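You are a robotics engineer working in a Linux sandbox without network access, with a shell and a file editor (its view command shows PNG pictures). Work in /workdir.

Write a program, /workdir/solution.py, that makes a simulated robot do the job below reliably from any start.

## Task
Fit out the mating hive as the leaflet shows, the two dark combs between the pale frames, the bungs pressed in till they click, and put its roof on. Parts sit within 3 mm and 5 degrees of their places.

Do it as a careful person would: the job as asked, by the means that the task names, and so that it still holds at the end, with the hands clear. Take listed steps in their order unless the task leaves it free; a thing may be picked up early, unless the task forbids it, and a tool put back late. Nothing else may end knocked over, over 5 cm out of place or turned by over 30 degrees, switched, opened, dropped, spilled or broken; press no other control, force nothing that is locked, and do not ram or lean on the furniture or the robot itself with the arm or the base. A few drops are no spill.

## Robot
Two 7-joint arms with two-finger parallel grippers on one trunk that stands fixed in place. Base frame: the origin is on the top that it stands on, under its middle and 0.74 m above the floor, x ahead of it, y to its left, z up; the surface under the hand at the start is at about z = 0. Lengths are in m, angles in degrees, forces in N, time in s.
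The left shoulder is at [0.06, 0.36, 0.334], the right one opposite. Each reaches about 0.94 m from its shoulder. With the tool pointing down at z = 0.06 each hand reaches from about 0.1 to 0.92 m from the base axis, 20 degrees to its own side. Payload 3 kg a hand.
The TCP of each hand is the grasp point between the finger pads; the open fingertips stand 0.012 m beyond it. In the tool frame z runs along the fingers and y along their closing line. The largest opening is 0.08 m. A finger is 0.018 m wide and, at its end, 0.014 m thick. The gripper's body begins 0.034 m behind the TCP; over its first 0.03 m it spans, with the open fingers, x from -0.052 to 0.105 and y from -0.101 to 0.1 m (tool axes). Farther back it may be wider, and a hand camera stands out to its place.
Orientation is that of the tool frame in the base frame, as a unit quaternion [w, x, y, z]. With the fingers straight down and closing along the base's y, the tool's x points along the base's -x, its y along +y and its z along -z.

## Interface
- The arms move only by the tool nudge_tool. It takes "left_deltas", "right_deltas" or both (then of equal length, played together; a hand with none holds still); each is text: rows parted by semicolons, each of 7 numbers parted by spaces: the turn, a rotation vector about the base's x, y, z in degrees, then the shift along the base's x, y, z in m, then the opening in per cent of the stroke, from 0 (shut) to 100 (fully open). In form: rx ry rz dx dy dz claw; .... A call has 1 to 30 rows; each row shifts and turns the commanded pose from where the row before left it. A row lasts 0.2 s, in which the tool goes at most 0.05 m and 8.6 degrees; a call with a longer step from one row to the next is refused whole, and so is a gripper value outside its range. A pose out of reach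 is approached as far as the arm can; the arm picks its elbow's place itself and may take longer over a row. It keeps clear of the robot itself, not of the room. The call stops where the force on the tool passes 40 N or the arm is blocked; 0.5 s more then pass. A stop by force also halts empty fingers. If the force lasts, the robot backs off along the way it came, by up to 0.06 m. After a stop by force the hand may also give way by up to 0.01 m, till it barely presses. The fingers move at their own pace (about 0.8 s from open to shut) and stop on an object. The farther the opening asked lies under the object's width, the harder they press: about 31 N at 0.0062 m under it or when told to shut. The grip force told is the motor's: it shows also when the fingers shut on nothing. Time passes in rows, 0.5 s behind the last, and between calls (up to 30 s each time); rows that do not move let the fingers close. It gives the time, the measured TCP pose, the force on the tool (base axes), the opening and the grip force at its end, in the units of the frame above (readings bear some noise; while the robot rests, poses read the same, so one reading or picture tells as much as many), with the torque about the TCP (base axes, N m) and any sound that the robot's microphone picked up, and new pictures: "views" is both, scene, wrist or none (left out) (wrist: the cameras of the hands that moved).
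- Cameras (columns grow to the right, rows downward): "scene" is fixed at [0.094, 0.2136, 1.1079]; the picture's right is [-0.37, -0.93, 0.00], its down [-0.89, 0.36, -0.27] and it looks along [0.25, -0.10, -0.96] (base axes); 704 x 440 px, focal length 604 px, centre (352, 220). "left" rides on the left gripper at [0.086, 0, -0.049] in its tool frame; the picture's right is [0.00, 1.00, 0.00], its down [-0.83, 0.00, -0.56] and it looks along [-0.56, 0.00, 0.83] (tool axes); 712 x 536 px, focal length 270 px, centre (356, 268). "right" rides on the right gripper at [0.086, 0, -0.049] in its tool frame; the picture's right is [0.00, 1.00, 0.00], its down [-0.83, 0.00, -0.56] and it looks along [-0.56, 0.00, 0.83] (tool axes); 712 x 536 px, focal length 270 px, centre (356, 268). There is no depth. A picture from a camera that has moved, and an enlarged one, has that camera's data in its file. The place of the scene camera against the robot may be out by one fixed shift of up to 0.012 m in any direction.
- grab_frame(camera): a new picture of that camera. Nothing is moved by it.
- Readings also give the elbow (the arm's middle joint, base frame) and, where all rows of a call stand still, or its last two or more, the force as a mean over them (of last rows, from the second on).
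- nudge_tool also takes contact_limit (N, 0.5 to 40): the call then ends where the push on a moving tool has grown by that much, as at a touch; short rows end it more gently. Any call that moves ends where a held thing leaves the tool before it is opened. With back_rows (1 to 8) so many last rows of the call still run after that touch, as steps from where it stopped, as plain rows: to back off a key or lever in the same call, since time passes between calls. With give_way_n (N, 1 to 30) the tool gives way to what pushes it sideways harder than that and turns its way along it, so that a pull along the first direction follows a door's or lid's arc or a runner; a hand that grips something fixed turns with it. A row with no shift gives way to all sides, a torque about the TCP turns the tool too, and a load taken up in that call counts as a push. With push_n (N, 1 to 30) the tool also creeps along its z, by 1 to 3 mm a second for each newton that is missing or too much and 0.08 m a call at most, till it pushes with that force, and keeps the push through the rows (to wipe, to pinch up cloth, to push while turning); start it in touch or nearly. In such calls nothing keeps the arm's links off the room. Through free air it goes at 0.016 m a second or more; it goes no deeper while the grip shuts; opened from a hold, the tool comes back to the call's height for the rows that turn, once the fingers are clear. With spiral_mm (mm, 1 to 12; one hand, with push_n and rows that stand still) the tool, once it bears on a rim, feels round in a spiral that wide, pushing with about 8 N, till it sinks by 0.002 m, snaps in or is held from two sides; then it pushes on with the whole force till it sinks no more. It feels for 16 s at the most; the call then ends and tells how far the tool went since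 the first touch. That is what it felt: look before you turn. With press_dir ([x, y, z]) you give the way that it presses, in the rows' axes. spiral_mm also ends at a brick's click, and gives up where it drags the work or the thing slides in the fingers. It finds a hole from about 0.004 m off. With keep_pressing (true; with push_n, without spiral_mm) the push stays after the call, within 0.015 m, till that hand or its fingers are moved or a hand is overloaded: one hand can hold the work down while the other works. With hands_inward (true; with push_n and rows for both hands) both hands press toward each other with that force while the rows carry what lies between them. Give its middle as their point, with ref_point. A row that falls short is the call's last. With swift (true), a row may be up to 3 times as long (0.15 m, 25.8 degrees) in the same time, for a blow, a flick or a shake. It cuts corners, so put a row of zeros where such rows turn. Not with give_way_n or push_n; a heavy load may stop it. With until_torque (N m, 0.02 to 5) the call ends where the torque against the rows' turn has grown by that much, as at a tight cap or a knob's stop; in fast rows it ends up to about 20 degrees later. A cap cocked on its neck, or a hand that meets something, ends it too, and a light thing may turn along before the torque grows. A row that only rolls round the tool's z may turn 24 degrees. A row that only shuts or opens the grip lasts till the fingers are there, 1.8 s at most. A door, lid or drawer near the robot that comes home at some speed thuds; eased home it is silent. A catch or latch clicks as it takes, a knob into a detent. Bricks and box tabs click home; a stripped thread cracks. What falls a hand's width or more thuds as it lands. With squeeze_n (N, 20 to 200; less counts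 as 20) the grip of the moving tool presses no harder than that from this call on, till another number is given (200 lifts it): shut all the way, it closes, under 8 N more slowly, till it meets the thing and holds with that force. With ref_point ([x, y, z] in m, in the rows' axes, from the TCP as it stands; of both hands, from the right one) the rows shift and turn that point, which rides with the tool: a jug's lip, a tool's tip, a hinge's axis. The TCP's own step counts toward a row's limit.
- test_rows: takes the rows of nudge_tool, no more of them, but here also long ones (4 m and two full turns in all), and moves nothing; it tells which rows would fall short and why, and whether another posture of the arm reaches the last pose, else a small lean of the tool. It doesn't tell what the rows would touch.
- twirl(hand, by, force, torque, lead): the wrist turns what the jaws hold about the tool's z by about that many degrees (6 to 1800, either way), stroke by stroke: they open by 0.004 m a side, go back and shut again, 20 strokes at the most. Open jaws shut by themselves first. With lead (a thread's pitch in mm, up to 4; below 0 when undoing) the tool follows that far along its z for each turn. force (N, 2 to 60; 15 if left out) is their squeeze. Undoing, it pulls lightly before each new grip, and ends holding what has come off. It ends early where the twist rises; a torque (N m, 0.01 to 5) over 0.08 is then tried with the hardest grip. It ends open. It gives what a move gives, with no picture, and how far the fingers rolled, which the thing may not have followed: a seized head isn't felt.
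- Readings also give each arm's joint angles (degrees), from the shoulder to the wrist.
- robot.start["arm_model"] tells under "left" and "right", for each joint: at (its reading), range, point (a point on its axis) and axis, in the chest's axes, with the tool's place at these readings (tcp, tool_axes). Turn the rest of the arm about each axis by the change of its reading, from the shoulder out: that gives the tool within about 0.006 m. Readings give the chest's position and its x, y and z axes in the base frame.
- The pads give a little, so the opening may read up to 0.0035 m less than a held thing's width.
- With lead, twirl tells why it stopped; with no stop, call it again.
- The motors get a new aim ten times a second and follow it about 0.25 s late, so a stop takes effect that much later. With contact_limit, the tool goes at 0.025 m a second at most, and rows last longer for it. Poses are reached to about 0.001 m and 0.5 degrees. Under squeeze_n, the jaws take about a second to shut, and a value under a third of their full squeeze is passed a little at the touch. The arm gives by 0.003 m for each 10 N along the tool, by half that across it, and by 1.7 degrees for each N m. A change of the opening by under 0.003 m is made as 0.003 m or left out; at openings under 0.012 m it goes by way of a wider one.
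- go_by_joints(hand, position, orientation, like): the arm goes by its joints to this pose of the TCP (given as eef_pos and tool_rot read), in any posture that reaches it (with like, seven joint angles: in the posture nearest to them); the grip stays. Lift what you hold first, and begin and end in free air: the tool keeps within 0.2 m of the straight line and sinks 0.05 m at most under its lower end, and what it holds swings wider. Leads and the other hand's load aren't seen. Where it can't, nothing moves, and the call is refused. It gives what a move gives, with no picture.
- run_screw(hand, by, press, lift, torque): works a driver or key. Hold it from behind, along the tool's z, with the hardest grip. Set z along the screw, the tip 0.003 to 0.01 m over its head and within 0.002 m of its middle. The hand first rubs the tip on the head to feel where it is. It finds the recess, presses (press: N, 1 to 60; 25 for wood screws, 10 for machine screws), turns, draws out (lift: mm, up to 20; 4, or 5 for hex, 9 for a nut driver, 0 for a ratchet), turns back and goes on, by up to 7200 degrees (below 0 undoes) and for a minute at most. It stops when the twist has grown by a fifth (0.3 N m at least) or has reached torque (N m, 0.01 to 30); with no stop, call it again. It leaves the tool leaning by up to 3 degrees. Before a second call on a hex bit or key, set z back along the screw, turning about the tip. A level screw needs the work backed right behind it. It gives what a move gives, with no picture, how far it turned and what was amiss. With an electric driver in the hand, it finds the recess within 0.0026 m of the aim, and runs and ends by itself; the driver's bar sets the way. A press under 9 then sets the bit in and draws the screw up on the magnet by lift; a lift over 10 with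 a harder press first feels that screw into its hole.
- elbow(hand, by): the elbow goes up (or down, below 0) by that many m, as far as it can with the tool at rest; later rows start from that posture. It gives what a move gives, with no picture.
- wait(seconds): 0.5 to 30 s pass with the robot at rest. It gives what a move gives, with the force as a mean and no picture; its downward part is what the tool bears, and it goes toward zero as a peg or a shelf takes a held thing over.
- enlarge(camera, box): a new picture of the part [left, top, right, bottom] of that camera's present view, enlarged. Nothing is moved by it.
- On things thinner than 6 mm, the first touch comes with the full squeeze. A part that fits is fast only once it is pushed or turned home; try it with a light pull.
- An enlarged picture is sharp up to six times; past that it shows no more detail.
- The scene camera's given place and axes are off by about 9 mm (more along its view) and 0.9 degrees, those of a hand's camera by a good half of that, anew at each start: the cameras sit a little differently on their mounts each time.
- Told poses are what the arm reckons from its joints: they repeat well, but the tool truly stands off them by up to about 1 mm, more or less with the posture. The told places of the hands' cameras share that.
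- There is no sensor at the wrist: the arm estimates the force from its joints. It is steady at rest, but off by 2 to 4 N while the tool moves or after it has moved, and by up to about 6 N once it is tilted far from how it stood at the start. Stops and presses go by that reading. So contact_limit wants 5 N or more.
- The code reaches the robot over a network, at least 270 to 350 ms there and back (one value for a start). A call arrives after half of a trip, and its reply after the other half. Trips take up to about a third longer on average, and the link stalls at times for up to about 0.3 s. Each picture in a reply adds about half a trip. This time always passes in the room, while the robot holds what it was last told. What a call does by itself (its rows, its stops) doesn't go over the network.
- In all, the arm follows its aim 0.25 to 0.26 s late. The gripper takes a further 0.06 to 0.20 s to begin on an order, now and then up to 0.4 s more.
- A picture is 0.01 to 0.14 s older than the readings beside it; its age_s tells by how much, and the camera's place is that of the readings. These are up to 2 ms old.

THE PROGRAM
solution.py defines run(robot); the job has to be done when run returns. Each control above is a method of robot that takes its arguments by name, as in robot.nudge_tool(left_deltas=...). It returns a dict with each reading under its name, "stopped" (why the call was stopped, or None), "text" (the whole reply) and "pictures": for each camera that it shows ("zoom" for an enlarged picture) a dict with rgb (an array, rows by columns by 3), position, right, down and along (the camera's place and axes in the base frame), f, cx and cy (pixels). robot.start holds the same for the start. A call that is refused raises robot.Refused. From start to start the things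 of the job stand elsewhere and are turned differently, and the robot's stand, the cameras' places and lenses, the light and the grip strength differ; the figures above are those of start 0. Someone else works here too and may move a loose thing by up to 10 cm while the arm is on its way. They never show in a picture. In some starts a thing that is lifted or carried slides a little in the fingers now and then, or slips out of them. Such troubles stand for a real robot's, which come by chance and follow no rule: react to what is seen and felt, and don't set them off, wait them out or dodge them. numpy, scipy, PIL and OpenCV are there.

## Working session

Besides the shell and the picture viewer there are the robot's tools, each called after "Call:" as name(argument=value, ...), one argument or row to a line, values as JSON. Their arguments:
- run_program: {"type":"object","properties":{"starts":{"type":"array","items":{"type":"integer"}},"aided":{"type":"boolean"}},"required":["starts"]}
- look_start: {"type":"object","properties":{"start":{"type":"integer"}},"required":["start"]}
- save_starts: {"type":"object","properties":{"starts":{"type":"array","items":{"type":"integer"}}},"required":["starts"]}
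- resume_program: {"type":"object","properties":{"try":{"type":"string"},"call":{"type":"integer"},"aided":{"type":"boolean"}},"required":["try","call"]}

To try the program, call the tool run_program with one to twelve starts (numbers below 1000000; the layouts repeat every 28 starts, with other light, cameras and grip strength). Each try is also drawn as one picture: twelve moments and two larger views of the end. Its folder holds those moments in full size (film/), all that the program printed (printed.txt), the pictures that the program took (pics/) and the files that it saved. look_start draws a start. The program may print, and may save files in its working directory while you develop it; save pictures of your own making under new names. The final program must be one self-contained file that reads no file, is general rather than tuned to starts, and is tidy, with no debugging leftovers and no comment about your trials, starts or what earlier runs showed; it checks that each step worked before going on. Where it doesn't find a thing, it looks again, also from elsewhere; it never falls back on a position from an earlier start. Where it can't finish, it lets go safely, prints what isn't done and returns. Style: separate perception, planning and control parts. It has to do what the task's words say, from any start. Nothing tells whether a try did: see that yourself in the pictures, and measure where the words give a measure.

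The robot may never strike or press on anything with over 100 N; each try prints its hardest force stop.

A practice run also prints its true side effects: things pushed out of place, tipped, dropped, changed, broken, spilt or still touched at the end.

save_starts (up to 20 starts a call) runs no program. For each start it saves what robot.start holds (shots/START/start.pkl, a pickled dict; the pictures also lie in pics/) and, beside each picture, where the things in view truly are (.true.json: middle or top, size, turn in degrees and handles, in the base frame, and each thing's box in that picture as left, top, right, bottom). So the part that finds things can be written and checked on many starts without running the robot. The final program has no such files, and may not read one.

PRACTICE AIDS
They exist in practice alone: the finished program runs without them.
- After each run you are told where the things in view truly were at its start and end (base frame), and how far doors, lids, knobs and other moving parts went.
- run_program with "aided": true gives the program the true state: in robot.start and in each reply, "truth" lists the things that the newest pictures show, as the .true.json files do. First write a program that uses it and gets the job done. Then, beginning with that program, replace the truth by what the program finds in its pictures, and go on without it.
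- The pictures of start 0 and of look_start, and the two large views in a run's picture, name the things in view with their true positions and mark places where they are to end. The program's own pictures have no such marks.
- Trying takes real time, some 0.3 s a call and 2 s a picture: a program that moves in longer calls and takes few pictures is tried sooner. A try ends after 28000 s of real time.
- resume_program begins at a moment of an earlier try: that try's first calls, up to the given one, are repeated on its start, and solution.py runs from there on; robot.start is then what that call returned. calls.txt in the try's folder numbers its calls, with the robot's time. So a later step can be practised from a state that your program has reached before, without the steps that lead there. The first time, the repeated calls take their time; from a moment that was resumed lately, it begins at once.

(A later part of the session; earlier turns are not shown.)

```bash
cd /workdir; cat src/a_geometry.py src/b_things.py
```

```text
"""Fit out the mating hive in the leaflet's order.

The file has five parts: geometry, the things of the job, perception, planning and control.
Poses are 4 x 4 matrices in the base frame; lengths are in m and angles in degrees.
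"""
import heapq
import itertools
from dataclasses import dataclass, field, replace

import cv2
import numpy as np
from scipy.optimize import least_squares
from scipy.spatial.transform import Rotation

MM = 0.001
HANDS = ("left", "right")


class Trouble(Exception):
    """A step did not work as planned."""


# =====================================================================================
# Geometry
# =====================================================================================

def shift(x=0.0, y=0.0, z=0.0):
    pose = np.eye(4)
    pose[:3, 3] = x, y, z
    return pose


def turn(axis, degrees):
    pose = np.eye(4)
    pose[:3, :3] = Rotation.from_euler(axis, degrees, degrees=True).as_matrix()
    return pose


def from_twist(twist):
    """The pose of a shift (m) and a rotation vector (rad)."""
    pose = shift(*twist[:3])
    pose[:3, :3] = Rotation.from_rotvec(twist[3:]).as_matrix()
    return pose


def inverse(pose):
    result = np.eye(4)
    result[:3, :3] = pose[:3, :3].T
    result[:3, 3] = -pose[:3, :3].T @ pose[:3, 3]
    return result


def apply(pose, points):
    return np.asarray(points, float) @ pose[:3, :3].T + pose[:3, 3]


def unit(vectors):
    return vectors / np.maximum(np.linalg.norm(vectors, axis=-1, keepdims=True), 1e-12)


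def rotation_between(start, end):
    """The rotation vector (degrees, base axes) that turns one pose into another."""
    return Rotation.from_matrix(end[:3, :3] @ start[:3, :3].T).as_rotvec(degrees=True)


def gap(start, end):
    """Distance and angle between two poses."""
    return np.linalg.norm(end[:3, 3] - start[:3, 3]), np.linalg.norm(rotation_between(start, end))


def blend(start, end, share):
    pose = from_twist(np.r_[0, 0, 0, np.radians(rotation_between(start, end)) * share]) @ start
    pose[:3, 3] = start[:3, 3] + share * (end[:3, 3] - start[:3, 3])
    return pose


def line(start, end, step=0.02, angle=10.0):
    """Poses along the straight way, the start left out."""
    distance, degrees = gap(start, end)
    count = max(1, int(np.ceil(max(distance / step, degrees / angle))))
    return [blend(start, end, i / count) for i in range(1, count + 1)]


def raised(pose, height):
    return shift(z=height) @ pose


def heading(vector):
    return np.degrees(np.arctan2(vector[1], vector[0]))


def wrap(degrees):
    return (degrees + 180.0) % 360.0 - 180.0


class Boxes:
    """A set of oriented boxes."""

    def __init__(self, centres, axes, halves):
        self.centres, self.axes, self.halves = centres, axes, halves

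    @classmethod
    def of(cls, spans):
        """From rows of x0, x1, y0, y1, z0, z1 in mm."""
        spans = np.sort(np.array(spans, float).reshape(-1, 3, 2), axis=2) * MM
        return cls(spans.mean(2), np.tile(np.eye(3), (len(spans), 1, 1)), np.ptp(spans, axis=2) / 2)

    @classmethod
    def join(cls, sets):
        sets = [cls.of([])] + list(sets)
        return cls(*(np.concatenate([getattr(s, name) for s in sets]) for name in ("centres", "axes", "halves")))

    def at(self, pose):
        return Boxes(apply(pose, self.centres), pose[:3, :3] @ self.axes, self.halves)

    def along(self, poses):
        """A copy at each of several poses."""
        poses = np.asarray(poses)
        centres = self.centres @ poses[:, :3, :3].transpose(0, 2, 1) + poses[:, None, :3, 3]
        axes = poses[:, None, :3, :3] @ self.axes
        return Boxes(centres.reshape(-1, 3), axes.reshape(-1, 3, 3), np.tile(self.halves, (len(poses), 1)))

    def corners(self):
        signs = np.array(list(itertools.product((-1, 1), repeat=3)))
        offsets = np.einsum("bij,bsj->bsi", self.axes, self.halves[:, None] * signs)
        return (self.centres[:, None] + offsets).reshape(-1, 3)

    def local(self, points):
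        return ((points - self.centres[:, None]) @ self.axes).transpose(1, 0, 2)

    def distance(self, points):
        """Signed distance from each point to the nearest box."""
        excess = np.abs(self.local(points)) - self.halves
        distances = np.linalg.norm(np.maximum(excess, 0), axis=2) + np.minimum(excess.max(2), 0)
        return distances.min(1, initial=np.inf)

    def hide(self, eye, points):
        """Which points lie behind a box as seen from the eye."""
        origin = self.local(eye[None])
        ray = self.local(points) - origin
        ray[np.abs(ray) < 1e-9] = 1e-9
        one, two = (-self.halves - origin) / ray, (self.halves - origin) / ray
        enter, leave = np.minimum(one, two).max(2), np.maximum(one, two).min(2)
        return ((enter < leave) & (enter > 0) & (enter < 1)).any(1)

    def clearance(self, other, enough=0.03):
        """The gap to another set by separating axes; negative where they overlap."""
        offsets = other.centres[None] - self.centres[:, None]
        reach = [np.einsum("bij,bj->bi", np.abs(s.axes), s.halves) for s in (self, other)]
        mine, theirs = np.nonzero((np.abs(offsets) - reach[0][:, None] - reach[1][None]).max(2) < enough)
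        if not len(mine):
            return enough
        a, b = self.axes[mine].transpose(0, 2, 1), other.axes[theirs].transpose(0, 2, 1)
        crossed = np.cross(a[:, :, None], b[:, None]).reshape(-1, 9, 3)
        crossed = np.where(np.linalg.norm(crossed, axis=2, keepdims=True) < 1e-6, a[:, :1], crossed)
        axes = unit(np.concatenate([a, b, crossed], axis=1))
        apart = np.abs(axes @ offsets[mine, theirs][..., None])
        apart -= np.abs(axes @ self.axes[mine]) @ self.halves[mine][..., None]
        apart -= np.abs(axes @ other.axes[theirs]) @ other.halves[theirs][..., None]
        return min(enough, apart.max(axis=(1, 2)).min())


# =====================================================================================
# The things of the job
# =====================================================================================
# Every shape is drawn in mm as it stands in the finished hive: origin under its middle,
# x toward the hive's back, y along the hive, z up.

def both_sides(material, *span, axis):
    mirrored = list(span)
    mirrored[2 * axis:2 * axis + 2] = -span[2 * axis + 1], -span[2 * axis]
    return [(material, *span), (material, *mirrored)]


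def walls(material, x, y, thickness, bottom, top):
    return (both_sides(material, x - thickness, x, -y, y, bottom, top, axis=0)
            + both_sides(material, thickness - x, x - thickness, y - thickness, y, bottom, top, axis=1))


def spread(low, high, step):
    count = max(1, int(round((high - low) / step)))
    return low + (np.arange(count) + 0.5) * (high - low) / count


class Shape:
    """Boxes with materials, and the points on their edges and faces that a camera can check."""

    def __init__(self, blocks, labels=(), step=5):
        self.boxes = self.screens = Boxes.of([block[1:] for block in blocks])
        self.step = step * MM
        self.edges, self.faces = [], []
        for index, block in enumerate(blocks):
            self._add_block(block[0], self.boxes.centres[index], self.boxes.halves[index])
        for material, *span in labels:
            self._add_label(material, Boxes.of([span]))
        corners = self.boxes.corners()
        self.low, self.high = corners.min(0), corners.max(0)
        self.middle = (self.low + self.high) / 2

    def _free(self, points):
        return self.boxes.distance(points) > 0

    def _add_block(self, material, centre, half):
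        axes = np.eye(3)
        for k in range(3):
            i, j = (k + 1) % 3, (k + 2) % 3
            for a, b in itertools.product((-1, 1), repeat=2):
                one, two = a * axes[i], b * axes[j]
                points = centre + (one + two) * half + np.outer(spread(-half[k], half[k], self.step), axes[k])
                convex = np.all([self._free(points + 1e-4 * d) for d in (one + two, one - two, two - one)], axis=0)
                self.edges += [(p, axes[k], one, two, material, True) for p in points[convex]]
            grid = np.array([u * axes[i] + v * axes[j] for u in spread(-half[i], half[i], 2 * self.step)
                             for v in spread(-half[j], half[j], 2 * self.step)])
            for normal in (axes[k], -axes[k]):
                points = centre + normal * half + grid
                self.faces += [(p, normal, material) for p in points[self._free(points + 1e-4 * normal)]]

    def _add_label(self, material, label):
        centre, half, axes = label.centres[0], label.halves[0], np.eye(3)
        self.faces = [(p, n, material if label.distance(p[None])[0] < 1e-4 else m) for p, n, m in self.faces]
        for k in (0, 1):
            for side in (axes[1 - k], -axes[1 - k]):
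                for along in spread(-half[k], half[k], self.step):
                    rim = unit(axes[2] + 0.01 * side)
                    self.edges.append((centre + side * half + along * axes[k], axes[k], axes[2], rim, material, True))

    def add_ring(self, material, y, z, radius, up=1, outward=1):
        """The round edge of a disc (outward 1) or of a hole (outward -1)."""
        for angle in spread(0, 2 * np.pi, 0.2):
            radial = np.array([np.cos(angle), np.sin(angle), 0])
            self.edges.append((np.array([0, y, z]) * MM + radial * radius * MM, np.cross([0, 0, 1], radial),
                               np.array([0, 0, up]), outward * radial, material, True))

    def add_cylinder(self, material, radius, bottom, top):
        self.add_ring(material, 0, bottom, radius, up=-1)
        self.add_ring(material, 0, top, radius - 0.5)
        angles = np.linspace(0, 2 * np.pi, 25)
        radials = np.stack([np.cos(angles), np.sin(angles), 0 * angles], axis=1)
        up = np.array([0.0, 0.0, 1.0])
        for one, two in zip(radials, radials[1:]):
            radial = unit(one + two)
            for z in spread(bottom, top, 2.5):
                self.edges.append(((radial * radius + up * z) * MM, up, one, two, material, False))
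            self.faces += [((radial * radius + up * (bottom + top) / 2) * MM, radial, material),
                           ((radial * radius * 0.7 + up * top) * MM, up, material),
                           ((radial * radius * 0.7 + up * bottom) * MM, -up, material)]

    def finish(self):
        self.edges = [np.array(column) for column in zip(*self.edges)]
        self.faces = [np.array(column) for column in zip(*self.faces)]
        return self


HIVE_RIM = 137
GROOVE = -42
NOTCHES = (-16, 21, 58, 95)
HOLES = (-75, 75)


def hive_shape():
    blocks = walls("yellow", 82, 127, 6, 0, HIVE_RIM) + [("yellow", -76, 76, -121, 121, 0, 12)]
    blocks += both_sides("pale", -68, 68, 113, 121, 12, 125, axis=1)
    blocks += both_sides("pale", 68, 76, -121, GROOVE - 3.5, 12, 125, axis=0)
    blocks += both_sides("pale", 68, 76, GROOVE + 3.5, 121, 12, 115, axis=0)
    starts = [GROOVE + 3.5] + [y + 11 for y in NOTCHES]
    for start, end in zip(starts, [y - 11 for y in NOTCHES] + [121]):
        blocks += both_sides("pale", 68, 76, start, end, 115, 125, axis=0)
    blocks += [("yellow", -117, -82, -50, 50, 6, 12)]
    blocks += both_sides("metal", -87, -82, 30.5, 38, 12, 70.5, axis=1)
    blocks += both_sides("metal", -90, -87, 23, 38, 12, 70.5, axis=1)
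    return Shape(blocks, step=6).finish()


def frame_shape(label, wax):
    blocks = [("pale", -75, 75, -10, 10, 90, 100), ("pale", -55, 55, -7, 7, 0, 7), (wax, -55, 55, -3, 3, 7, 90)]
    blocks += both_sides("pale", 55, 61.5, -7, 7, 0, 90, axis=0)
    return Shape(blocks, [(label, -20, 20, -7, 7, 100, 100)], step=4).finish()


def crown_shape():
    shape = Shape([("pine", -75, 75, -120, 120, 0, 6), ("cork", -7, 7, -35, 35, 6, 26)], step=6)
    for y in HOLES:
        shape.add_ring("pine", y, 6, 12.5, outward=-1)
        shape.faces = [face for face in shape.faces if np.hypot(face[0][0], face[0][1] - y * MM) > 14 * MM]
    return shape.finish()


def bung_shape():
    shape = Shape([("cork", -17, 17, -17, 17, 7, 23), ("cork", -12, 12, -12, 12, 0, 7)])
    shape.edges, shape.faces = [], []
    shape.screens = Boxes.of([(-11, 11, -11, 11, 8, 22)])
    shape.add_cylinder("cork", 17, 7, 23)
    return shape.finish()


def roof_shape():
    blocks = [("metal", -91, 91, -136, 136, 42, 44), ("cork", -8, 8, -45, 45, 44, 64)]
    return Shape(blocks + walls("yellow", 90, 135, 6, 0, 42), step=7).finish()


def rack_shape():
    blocks = [("brown", -60, 60, -125, 125, 0, 8)]
    for y, half in ((-100, 3.5), (-60, 4), (-20, 8), (20, 8), (60, 8), (100, 8)):
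        blocks += [("brown", -60, 60, y + side * half, y + side * (half + 7), 8, 28) for side in (-1, 1)]
    return Shape(blocks, step=10).finish()


def leaflet_shape():
    """A card that leans back from its foot line."""
    return Shape([("paper", 0, 3, -210, 210, 0, 315)], step=12).finish()


def feeder_shape():
    blocks = walls("white", 66.5, 31.5, 3, 0, 105)
    blocks += [("white", -63.5, 63.5, -28.5, 28.5, 0, 3), ("white", -6, 6, -28.5, 28.5, 85, 105)]
    return Shape(blocks, step=4).finish()


HIVE = hive_shape()
GATE = Shape([("metal", -2, 2, -30, 30, 0, 100), ("red", -21.7, -2, -9, 9, 78.5, 98.5)], step=3).finish()
EXCLUDER = Shape([("blue", -75, 75, -3, 3, 0, 112)], step=4).finish()
FEEDER = feeder_shape()
COMB = frame_shape("red", "brown")
FOUNDATION = frame_shape("white", "yellow")
CROWN = crown_shape()
BUNG = bung_shape()
ROOF = roof_shape()
RACK = rack_shape()
LEAFLET = leaflet_shape()


PALM = Boxes.of([(-23, 23, -103, 103, -60, -34), (-33, 33, -105, 105, -125, -60), (-54, 0, -20, 20, -85, -40),
                 (72, 114, -16, 16, -80, -36), (30, 90, -8, 8, -100, -60), (-47, 47, -47, 47, -200, -100)])


def finger_boxes(opening):
    inner = opening / MM / 2
    blocks = (both_sides("", -9, 9, inner, inner + 14, -5, 12, axis=1)
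              + both_sides("", -10, 10, inner + 6, inner + 20, -14, -5, axis=1)
              + both_sides("", -11, 11, inner + 6, inner + 27, -34, -14, axis=1))
    return Boxes.of([block[1:] for block in blocks])


def hand_boxes(opening):
    """Fingers, body, camera and wrist in the tool frame."""
    return Boxes.join([finger_boxes(opening), PALM])


@dataclass
class Hold:
    """A place to pinch a thing, in its own frame and in mm."""
    point: tuple
    axis: float  # heading of the closing line
    width: float
    depth: float  # how far the fingertips reach below the point
    spare: float  # opening beyond the width on the way in
    drop: float = 0.0  # height over its seat at which the fingers have to let it go
    cost: float = 0.0
    fits: bool = True  # whether there is room for these fingers in the hive


@dataclass(eq=False)
class Thing:
    name: str
    shape: Shape
    holds: list = ()
    seat: np.ndarray = None  # its place in the hive's frame
    symmetry: int = 2
    pads: list = ()  # points on its top (mm) by which the fingertips can slide it over the table
    pose: np.ndarray = None  # None as long as it isn't found

    @property
    def boxes(self):
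        return self.shape.boxes.at(self.pose)

    @property
    def middle(self):
        return apply(self.pose, self.shape.middle)


KNOB = Hold((-14, 0, 98.5), 90, 18, 17, 22)


def job_parts():
    """The parts in the leaflet's order."""
    def seat(x, y, z):
        return shift(x * MM, y * MM, z * MM)

    edges = [Hold((0, 0, z), 90, 60, 12, spare, cost=abs(z - 50) / 30 + (20 - spare) / 8)
             for z in (50, 35, 65, 80) for spare in (20, 10)]
    sheet = [Hold((0, 0, 112), 90, 6, depth, 14, cost=(20 - depth) / 8) for depth in (20, 16)]
    bar = [Hold((0, 0, 105), 0, 12, depth, 20, cost=(20 - depth) / 8) for depth in (20, 16)]
    bar += [Hold((x, 0, 105), 90, 63, 22, 16, cost=1 + abs(x) / 30, fits=False) for x in (0, -30, 30)]
    deep, shallow = Hold((0, 0, 100), 90, 20, 12, 6), Hold((0, 0, 100), 90, 20, 7, 6, drop=8)
    head = [Hold((0, 0, 23), axis, 34, 14, 16) for axis in range(0, 180, 30)]
    return [Thing("gate", GATE, edges, seat(-84.5, 0, 12), symmetry=1, pads=[(2, 0, z) for z in (50, 70, 30)]),
            Thing("excluder", EXCLUDER, sheet, seat(0, GROOVE, 12)),
            Thing("feeder", FEEDER, bar, seat(0, -79, 12)),
            Thing("first comb", COMB, [deep], seat(0, NOTCHES[1], 25)),
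            Thing("second comb", COMB, [deep], seat(0, NOTCHES[2], 25)),
            Thing("first pale frame", FOUNDATION, [shallow], seat(0, NOTCHES[0], 25)),
            Thing("second pale frame", FOUNDATION, [shallow], seat(0, NOTCHES[3], 25)),
            Thing("crown board", CROWN, [Hold((0, 0, 26), 0, 14, 17, 24)], seat(0, 0, 125),
                  pads=[(0, 0, 26)] + [(x, y, 6) for x in (-45, 45) for y in (0, -85, 85)]),
            Thing("first bung", BUNG, head, seat(0, HOLES[0], 124), symmetry=12),
            Thing("second bung", BUNG, head, seat(0, HOLES[1], 124), symmetry=12),
            Thing("roof", ROOF, [Hold((0, 0, 64), 0, 16, 17, 24)], seat(0, 0, 112), pads=[(0, 0, 64)])]


class Scene:
    """Where the things are, as far as they have been seen."""

    TABLE = Boxes.of([(-400, 1400, -1400, 1400, -100, 0)])
    POST = Boxes.join([Boxes.of([(-100, 60, -55, 55, 0, 80), (-100, 90, -30, 30, 80, 130)]),
                       Boxes.of([(-25, 25, -22, 22, 0, 1000)]).at(shift(-0.005, 0, 0.12) @ turn("y", -10))])
    FEET = Boxes.of([(-100, 135, y - 60, y + 60, 0, 140) for y in (-360, 360)]
                    + [(-100, 90, y - 95, y + 95, 0, 50) for y in (-360, 360)])
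    UNSEEN = Boxes.of([(150, 900, -800, 800, 0, 170), (620, 900, -800, 800, 0, 270), (-900, 900, -900, -680, 0, 1200)])
    WALLS = Boxes.of([(-900, 900, -1100, -880, 0, 1200), (500, 700, -1000, 1000, 0, 250)])

    def __init__(self):
        self.hive, self.rack, self.leaflet = Thing("hive", HIVE), Thing("rack", RACK), Thing("leaflet", LEAFLET)
        self.parts = job_parts()
        self.things = [self.hive, self.rack, self.leaflet] + self.parts

    def known(self, without=()):
        return [thing for thing in self.things if thing.pose is not None and thing not in without]

    def obstacles(self, without=(), table=True):
        room = self.UNSEEN if self.hive.pose is None else self.WALLS.at(shift(*self.hive.pose[:2, 3]))
        fixed = [self.POST, self.FEET, room] + [self.TABLE] * table
        return Boxes.join(fixed + [thing.boxes for thing in self.known(without)])

    def screens(self, without=()):
        """What can hide a thing from a camera."""
        return Boxes.join(thing.shape.screens.at(thing.pose) for thing in self.known(without))

    def seats(self, part):
        """The poses, all alike by its symmetry, in which a part sits in the hive."""
        return [self.hive.pose @ part.seat @ turn("z", 360 * i / part.symmetry) for i in range(part.symmetry)]
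```

```bash
cd /workdir; cat src/c_vision.py src/g_control.py dev/hook.py; cat /tmp/probe.py
```

```text
# =====================================================================================
# Perception
# =====================================================================================

# Mean and spread of each material's colour: log red / green, log blue / green and log
# brightness, all taken against the table's colour.
COLOURS = {
    "table": ((0.0, 0.0, -0.05), (0.05, 0.05, 0.45)),
    "yellow": ((0.55, -1.15, 0.0), (0.12, 0.45, 0.45)),
    "pale": ((0.37, -0.03, 0.4), (0.06, 0.1, 0.4)),
    "pine": ((0.5, -0.06, 0.2), (0.06, 0.07, 0.25)),
    "cork": ((0.6, -0.2, 0.0), (0.08, 0.1, 0.35)),
    "brown": ((0.68, -0.2, -0.5), (0.1, 0.15, 0.45)),
    "red": ((1.3, 0.15, -0.2), (0.25, 0.15, 0.45)),
    "blue": ((-0.45, 0.7, -0.4), (0.3, 0.15, 0.45)),
    "white": ((0.24, 0.2, 0.35), (0.05, 0.06, 0.5)),
    "metal": ((0.23, 0.25, 0.1), (0.06, 0.08, 0.4)),
    "paper": ((0.3, 0.17, 0.35), (0.05, 0.07, 0.3)),
}


def sample(image, pixels):
    """Bilinear values at pixel places of any array shape."""
    flat = pixels.reshape(-1, 2).astype(np.float32)
    rows = np.resize(flat, (len(flat) // 1024 + 1, 1024, 2))
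    values = cv2.remap(image, rows, None, cv2.INTER_LINEAR, borderMode=cv2.BORDER_REPLICATE)
    return values.reshape((-1,) + image.shape[2:])[:len(flat)].reshape(pixels.shape[:-1] + image.shape[2:])


def log_colours(rgb):
    logs = np.log(rgb + 4.0)
    return np.stack([logs[..., 0] - logs[..., 1], logs[..., 2] - logs[..., 1], np.log(rgb.mean(-1) + 4.0)], axis=-1)


def camera_pose(picture):
    pose = shift(*picture["position"])
    axes = np.stack([picture["right"], picture["down"], picture["along"]], axis=1)
    pose[:3, :3] = Rotation.from_matrix(axes).as_matrix()
    return pose


class Camera:
    """What is learnt about one hand's camera: its offset on the mount and its colour cast."""

    def __init__(self):
        self.offset = np.zeros(6)
        self.table_colour = None


class View:
    """One picture with its camera's place."""

    def __init__(self, picture, camera, screens):
        self.camera, self.screens = camera, screens
        self.image = cv2.GaussianBlur(picture["rgb"].astype(np.float32), (0, 0), 0.7)
        self.size = np.array(self.image.shape[1::-1])
        self.focal = picture["f"]
        self.centre = np.array([picture["cx"], picture["cy"]]) - 0.5
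        self.told = camera_pose(picture)
        self.colours = log_colours(self.image)
        self.colours -= self._table_colour()
        self.maps = {}

    def _table_colour(self):
        colours = self.colours[::4, ::4].reshape(-1, 3)
        green = colours[(colours[:, 0] < -0.07) & (colours[:, 1] < -0.03) & (colours[:, 1] > -0.5)]
        if len(green) > 0.08 * len(colours) or self.camera.table_colour is None:
            self.camera.table_colour = np.median(green if len(green) else colours, axis=0)
        return self.camera.table_colour

    @property
    def pose(self):
        return self.told @ from_twist(self.camera.offset)

    def project(self, points, pose=None):
        local = apply(inverse(self.pose if pose is None else pose), points)
        return local[..., :2] / np.maximum(local[..., 2:], 1e-3) * self.focal + self.centre

    def within(self, pixels, margin=3):
        return ((pixels > margin) & (pixels < self.size - 1 - margin)).all(-1)

    def likeness(self, material):
        """A map from 0 to 1 of how well each pixel suits a material."""
        if material not in self.maps:
            mean, deviation = np.array(COLOURS[material], np.float32)
            squares = (((self.colours - mean) / deviation) ** 2).sum(-1)
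            self.maps[material] = (1 / (1 + (squares / 7) ** 3)).astype(np.float32)
        return self.maps[material]

    def suits(self, pixels, materials):
        """The likeness at pixels; the first axis runs along the materials."""
        result = np.zeros(pixels.shape[:-1], np.float32)
        for material in set(materials):
            result[materials == material] = sample(self.likeness(material), pixels[materials == material])
        return result


@dataclass
class Traces:
    """A model's visible edge points in one view, and the picture's edge strength across each."""
    view: View
    points: np.ndarray
    pixels: np.ndarray
    normals: np.ndarray
    slopes: np.ndarray
    strength: np.ndarray
    gradient: np.ndarray
    reach: int

    STEP = 0.5

    def peaks(self, expected, window):
        """For each point the offset of the best edge near the expected offset, and its strength."""
        offsets = np.arange(-self.reach, self.reach + 1) * self.STEP
        g = self.gradient
        summit = np.zeros(g.shape, bool)
        summit[:, 1:-1] = (g[:, 1:-1] > g[:, :-2]) & (g[:, 1:-1] >= g[:, 2:])
        merit = summit * self.strength * np.exp(-0.5 * ((offsets - expected[:, None]) / window) ** 2)
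        rows, best = np.arange(len(g)), np.clip(merit.argmax(1), 1, g.shape[1] - 2)
        before, here, after = g[rows, best - 1], g[rows, best], g[rows, best + 1]
        refined = np.clip(0.5 * (before - after) / np.minimum(before - 2 * here + after, -1e-6), -1, 1)
        return offsets[best] + refined * self.STEP, (summit * self.strength)[rows, best]


def trace(view, shape, pose, screens, reach):
    """Read the picture across the shape's visible edges, reach m to either side."""
    points, tangents, one, two, materials, creases = shape.edges
    rotation, eye = pose[:3, :3], view.pose[:3, 3]
    world, one, two = apply(pose, points), one @ rotation.T, two @ rotation.T
    sight = unit(eye - world)
    facing = np.stack([(one * sight).sum(1), (two * sight).sum(1)], axis=1)
    outline = (facing > 0).sum(1) == 1
    keep = np.where(creases, facing.max(1) > 0.03, outline) & view.within(view.project(world))
    keep &= np.abs((tangents @ rotation.T * sight).sum(1)) < 0.985
    blockers = Boxes.join([shape.screens.at(pose), view.screens, screens])
    keep[keep] = ~blockers.hide(eye, (world + (one + two) * 0.3 * MM + sight * 1.5 * MM)[keep])
    if keep.sum() < 6:
        return None
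    world, outward = world[keep], (one + two)[keep]
    pixels = view.project(world)
    along = unit(view.project(world + tangents[keep] @ rotation.T * 1e-4) - pixels)
    normals = along[:, ::-1] * [-1, 1]
    flat = np.abs((one * two).sum(1))[keep] > 0.999
    outward = np.where(flat[:, None], unit(two - one)[keep], outward)
    normals *= np.sign(((view.project(world + outward * 1e-4) - pixels) * normals).sum(1, keepdims=True) + 1e-12)
    slopes = np.stack([((view.project(world + 1e-4 * d) - pixels) * normals).sum(1) / 1e-4 for d in np.eye(3)], axis=1)
    count = int(np.clip(reach * np.median(np.linalg.norm(slopes, axis=1)), 4, 70) / Traces.STEP)
    across = pixels[:, None] + np.arange(-count - 2, count + 3)[:, None] * Traces.STEP * normals[:, None]
    profile = np.mean([sample(view.image, across + side * along[:, None]) for side in (-2.0, 0.0, 2.0)], axis=0)
    gradient = np.linalg.norm(profile[:, 4:] - profile[:, :-4], axis=2)
    inside = view.suits(across[:, 2:-2] - 2.0 * normals[:, None], materials[keep])
    strength = gradient ** 2 / (gradient ** 2 + 14.0 ** 2) * (0.5 + 0.5 * inside) * view.within(across[:, 2:-2], 1)
    return Traces(view, points[keep], pixels, normals, slopes, strength, gradient, count)


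@dataclass
class Fit:
    pose: np.ndarray
    support: float = 0.0
    count: int = 0
    matches: list = field(default_factory=list)


def search_twist(traces, jacobians, sigma):
    """The twist within about two sigma that lays the model's edges on the strongest picture edges."""
    random = np.random.default_rng(0)
    best, width = np.zeros(6), 1.0
    for _ in range(5):
        trials = best + width * sigma * random.standard_normal((500, 6))
        trials[0] = best
        scores = -0.01 * ((trials / sigma) ** 2).sum(1) * sum(len(j) for j in jacobians) / 6
        for t, jacobian in zip(traces, jacobians):
            blur = max(0.5, 0.15 * width * np.median(np.linalg.norm(jacobian * sigma, axis=1)) / t.STEP)
            strength = cv2.GaussianBlur(t.strength, (2 * int(3 * blur) + 1, 1), blur)
            index = np.clip(np.rint(trials @ jacobian.T / t.STEP).astype(int) + t.reach, 0, 2 * t.reach)
            scores += strength[np.arange(len(strength)), index].sum(1)
        best, width = trials[scores.argmax()], width * 0.5
    return best


def fit_edges(shape, pose, views, screens, frame, sigma, search=True):
    """Refine a pose. It may shift along and turn about the axes of frame by sigma (mm and degrees)."""
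    sigma = np.maximum(np.r_[np.array(sigma[:3]) * MM, np.radians(sigma[3:])], 1e-6)
    radius = np.linalg.norm(apply(pose, shape.boxes.corners()) - frame[:3, 3], axis=1).max()
    reach = 2.5 * (sigma[:3].max() + 0.6 * radius * sigma[3:].max())
    total, result = np.zeros(6), Fit(pose)
    for stage in range(0 if search else 1, 3):
        moved = frame @ from_twist(total) @ inverse(frame) @ pose
        traces = [t for t in (trace(v, shape, moved, screens, 3 * MM if stage else reach) for v in views) if t]
        if not traces:
            return Fit(moved)
        levers = [apply(moved, t.points) - apply(frame, total[:3]) for t in traces]
        jacobians = [np.hstack([t.slopes @ frame[:3, :3], np.cross(lever, t.slopes) @ frame[:3, :3]])
                     for t, lever in zip(traces, levers)]
        twist = np.zeros(6) if stage else search_twist(traces, jacobians, sigma)
        jacobian = np.vstack(jacobians)
        for window in (2.5, 1.5, 1.0):
            peaks = [t.peaks(j @ twist, window) for t, j in zip(traces, jacobians)]
            offsets, strength = (np.concatenate(column) for column in zip(*peaks))
            for _ in range(3):
                weight = strength / (1 + ((offsets - jacobian @ twist) / (0.6 * window)) ** 2) ** 2 / 2.0
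                information = jacobian.T @ (jacobian * weight[:, None]) + np.diag(sigma ** -2.0)
                twist = np.linalg.solve(information, jacobian.T @ (weight * offsets) - total / sigma ** 2)
        total = total + twist
        found = (np.abs(offsets - jacobian @ twist) < 1.3) * np.minimum(strength / 0.35, 1)
        matches = [(t.view, t.points, t.pixels + offset[:, None] * t.normals, t.normals, power)
                   for t, (offset, power) in zip(traces, peaks)]
        result = Fit(frame @ from_twist(total) @ inverse(frame) @ pose, found.mean(), len(found), matches)
    return result


def upright_frame(shape, pose):
    return shift(*apply(pose, shape.middle))


def calibrate(camera, views, hive_pose):
    """Find a camera's offset on its mount, and the hive's pose, from several views of the hive."""
    nothing = Boxes.of([])
    scales = np.r_[[5 * MM] * 3, [0.01] * 3, 0.05, 0.05, 0.7 * MM, 0.1, np.tile([0.5 * MM] * 3 + [0.0015] * 3, len(views))]
    for sigma in ((6, 6, 4, 0.6, 0.6, 1.0), (1.5, 1.5, 1.5, 0.3, 0.3, 0.3)):
        frame = upright_frame(HIVE, hive_pose)
        fits = [fit_edges(HIVE, hive_pose, [view], nothing, frame, sigma) for view in views]
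        if sum(fit.support > 0.45 for fit in fits) < 3:
            raise Trouble("the hive's edges are not clear enough to align the camera")

        def unpack(values):
            values = values * scales
            pose = shift(*hive_pose[:2, 3]) @ from_twist(np.r_[values[6:9], 0, 0, values[9]])
            return values[:6], pose @ turn("z", heading(hive_pose[:, 0])), values[10:].reshape(-1, 6)

        def residuals(values):
            offset, pose, arm_errors = unpack(values)
            rows = [values]
            for fit, arm_error in zip(fits, arm_errors):
                for view, points, pixels, normals, strength in fit.matches if fit.support > 0.45 else ():
                    inliers = np.abs(((view.project(apply(fit.pose, points)) - pixels) * normals).sum(1)) < 1.0
                    seen = view.project(apply(pose, points), view.told @ from_twist(arm_error) @ from_twist(offset))
                    rows.append(((seen - pixels) * normals).sum(1) * inliers * np.sqrt(strength))
            return np.concatenate(rows)

        camera.offset, hive_pose, _ = unpack(least_squares(residuals, np.zeros(len(scales)), method="lm").x)
    return hive_pose


# =====================================================================================
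# Control
# =====================================================================================

class Link:
    """The robot's interface and its latest reply."""

    def __init__(self, robot):
        self.robot, self.reply = robot, robot.start

    def call(self, control, **arguments):
        try:
            self.reply = {**self.reply, **getattr(self.robot, control)(**arguments)}
        except self.robot.Refused as refusal:
            raise Trouble(f"{control} was refused: {refusal}") from None
        return self.reply


class Hand:
    """One arm with its gripper and camera."""

    STROKE = 0.08

    def __init__(self, link, name):
        self.link, self.name = link, name
        self.arm = Arm(link.reply["arm_model"][name], np.array(link.reply["chest position"]))
        self.camera, self.mount = Camera(), inverse(self.tool) @ camera_pose(link.reply["pictures"][name])
        self.aim, self.opening = self.tool, self.STROKE
        self.load = self.grasp = None

    def _reading(self, name):
        return np.array(self.link.reply[f"{self.name}_{name}"])

    @property
    def tool(self):
        pose = shift(*self._reading("eef_pos"))
        pose[:3, :3] = Rotation.from_quat(np.roll(self._reading("tool_rot"), -1)).as_matrix()
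        return pose

    @property
    def joints(self):
        return self._reading("joint angles")

    @property
    def width(self):
        return float(self._reading("grip_width"))

    @property
    def force(self):
        return self._reading("force")

    @property
    def body(self):
        """The hand and what it holds, in the tool frame."""
        held = [self.load.shape.boxes.at(inverse(self.grasp.tool))] if self.load else []
        return Boxes.join([hand_boxes(self.width)] + held)

    def go(self, posture, tool=None):
        """Go to a posture by the joints."""
        tool = self.arm.tool(posture) if tool is None else tool
        reply = self.link.call("go_by_joints", hand=self.name, position=tool[:3, 3].tolist(), like=posture.tolist(),
                               orientation=np.roll(Rotation.from_matrix(tool[:3, :3]).as_quat(), 1).tolist())
        self.aim = tool
        if reply["stopped"] or gap(tool, self.tool)[0] > 0.01:
            self.aim = self.tool
            raise Trouble(f"the {self.name} arm didn't arrive: {reply['stopped']}")

    def play(self, poses, **options):
        """Move through poses, one a row. Returns why it stopped early, or None."""
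        for first in range(0, len(poses), 30):
            way = [self.aim] + poses[first:first + 30]
            rows = [(*rotation_between(a, b), *(b - a)[:3, 3], 100 * self.opening / self.STROKE)
                    for a, b in zip(way, way[1:])]
            text = "; ".join(" ".join(f"{value:.6f}" for value in row) for row in rows)
            reply = self.link.call("nudge_tool", **{f"{self.name}_deltas": text}, views="none", **options)
            self.aim = way[-1]
            if reply["stopped"] or "out of reach" in reply["text"]:
                fine = [pose for a, b in zip(way, way[1:]) for pose in line(a, b, step=0.25 * MM)]
                self.aim = min(fine, key=lambda pose: np.linalg.norm((pose - self.tool)[:3, 3]))
                return reply["stopped"] or "out of reach"
        return None

    def move(self, pose, step=0.03):
        """Move straight through free air."""
        reason = self.play(line(self.aim, pose, step, angle=6.0))
        if reason:
            raise Trouble(f"the {self.name} hand was stopped: {reason}")
        if gap(self.aim, self.tool)[0] > 1.5 * MM:
            self.aim = self.tool

    def set_opening(self, opening):
        self.opening = float(np.clip(opening, 0.0, self.STROKE))
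        self.play([self.aim])

    def look(self, other):
        """A picture by this hand's camera."""
        picture = self.link.call("grab_frame", camera=self.name)["pictures"][self.name]
        return View(picture, self.camera, self._screens(other))

    def _screens(self, other):
        """The parts of the robot that can be in this camera's way."""
        own = Boxes.join([finger_boxes(self.width), Boxes.of([(-33, 26, -105, 105, -125, -34)])]).at(self.tool)
        centres = np.vstack([self.arm.spheres(self.joints)[Arm.TRUNK], other.arm.spheres(other.joints)])
        radii = np.r_[Arm.RADII[Arm.TRUNK], Arm.RADII]
        links = Boxes(centres, np.tile(np.eye(3), (len(radii), 1, 1)), np.outer(radii, np.ones(3)))
        return Boxes.join([own, links, hand_boxes(other.width).at(other.tool), Scene.POST])




# ---- development hook
import pickle as _pickle, time as _time
from PIL import Image as _Image
np.set_printoptions(precision=2, suppress=True, linewidth=200)
_LOG = open("log.txt", "w")
_COUNT = [0]
def LOG(*a):
    print(*a, file=_LOG, flush=True)
def _show(T):
    return f"{(T[:3,3]*1000).round(1)} {Rotation.from_matrix(T[:3,:3]).as_euler('xyz',degrees=True).round(2)}"
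def _true_pose(t):
    n,c,yaw=t['name'],np.array(t['centre']),t['yaw']
    if n=='mating hive': return shift(c[0],c[1],0)@turn('z',yaw+90)@shift(.0175,0,0)
    if n=='entrance gate': return shift(*c)@turn('z',yaw+90)@turn('y',-t['tilt'])@shift(0.01,0,-.05)
    if n=='leaflet': return shift(c[0],c[1],0)@turn('z',yaw+90)@shift(-.0965,0,0)@turn('y',33)
    return shift(c[0],c[1],t['foot_top_z'][0])@turn('z',yaw+90)
_NAMES={'mating hive':['hive'],'frame rack':['rack'],'leaflet':['leaflet'],'entrance gate':['gate'],'queen excluder':['excluder'],'syrup feeder':['feeder'],'comb frame':['first comb','second comb'],'foundation frame':['first pale frame','second pale frame'],'crown board':['crown board'],'cork bung':['first bung','second bung'],'hive roof':['roof']}
def _use_truth(sc,tr):
    by={t.name:t for t in sc.things}; used={}
    for t in sorted(tr,key=lambda t:t['centre'][1]):
        k=used.get(t['name'],0); used[t['name']]=k+1
        if k<len(_NAMES[t['name']]): by[_NAMES[t['name']][k]].pose=_true_pose(t)
_call = Link.call
def _logged(self, control, **k):
    _COUNT[0] += 1
    try:
        r = _call(self, control, **k)
    except Trouble as e:
        LOG(f"#{_COUNT[0]} REFUSED", e); raise
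    h = k.get("hand") or k.get("camera") or ("left" if "left_deltas" in k else "right")
    if control in ("grab_frame", "enlarge"):
        LOG(f"#{_COUNT[0]} t={r['t']} {control} {h}")
    else:
        n = k.get(h + "_deltas", "").count(";") + 1
        extra = {a: b for a, b in k.items() if a not in ("hand", "position", "orientation", "like", "views", "left_deltas", "right_deltas")}
        snd = [l for l in r["text"].split("\n") if any(w in l.lower() for w in ("sound", "click", "thud", "reach", "short", "spiral", "left the", "sank", "felt"))]
        LOG(f"#{_COUNT[0]} t={r['t']} {control[:5]} {h[0]} n={n} {extra or ''} p={np.array(r[h+'_eef_pos'])*1000} F={np.array(r[h+'_force'])} w={r[h+'_grip_width']*1000:.1f} {r['stopped'] or ''} {snd or ''}")
    return r
Link.call = _logged
_View_init = View.__init__
def _saving(self, picture, camera, screens):
    _View_init(self, picture, camera, screens)
    self.tag = _COUNT[0]
    r = {k: v for k, v in _LINK[0].reply.items() if k not in ("pictures",)}
    _pickle.dump(dict(P=picture, reply=r, offset=camera.offset.copy(), screens=(screens.centres, screens.axes, screens.halves),
                      poses={t.name: t.pose for t in _SCENE[0].things}), open(f"v{_COUNT[0]:03d}.pkl", "wb"))
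View.__init__ = _saving
_LINK, _SCENE = [None], [None]
_Link_init, _Scene_init = Link.__init__, Scene.__init__
def _li(self, robot): _Link_init(self, robot); _LINK[0] = self
def _si(self): _Scene_init(self); _SCENE[0] = self
Link.__init__, Scene.__init__ = _li, _si
def run(robot):
    link=Link(robot); hands=[Hand(link,h) for h in HANDS]; sc=Scene(); P=Planner(sc,hands); L,R=hands
    T={}
    def travel(h,goal,tool=None):
        W=P.route(h,goal)
        for q in W[:-1]: h.go(q)
        h.go(W[-1],tool); LOG('  legs',len(W),'dq',np.abs(h.joints-goal).max().round(1),'err',(h.tool[:3,3]-h.aim[:3,3])*1e3,rotation_between(h.aim,h.tool),goal)
    def look(h):
        h.look(P.other(h))
        for t in link.reply['truth']: T[t['name'],tuple(t['centre'])]=t
    for h in hands:
        side=np.sign(h.arm.shoulder[1])
        travel(h,*P.viewpoint(h,(0.34,0.33*side,0),(0,),(0,),(0.58,)))
    for h in hands: look(h)
    _use_truth(sc,list(T.values())); LOG(list(T.values()))
    for h in hands:
        o=P.other(h); travel(o,P.rest(o))
        c=apply(sc.hive.pose,[0,0,.08]); az=heading(c-h.arm.shoulder); side=np.sign(h.arm.shoulder[1])
        for sw,pit in ((-70*side,(15,25,5)),(0,(30,40,20)),(70*side,(20,10,30))):
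            travel(h,*P.viewpoint(h,c,[az+sw+d for d in (0,-20,20)],pit,(0.34,0.42,0.5))); look(h)
        travel(h,*P.viewpoint(h,apply(sc.hive.pose,[.22,.15*side,0]),range(0,360,45),(0,),(0.45,))); look(h)
```

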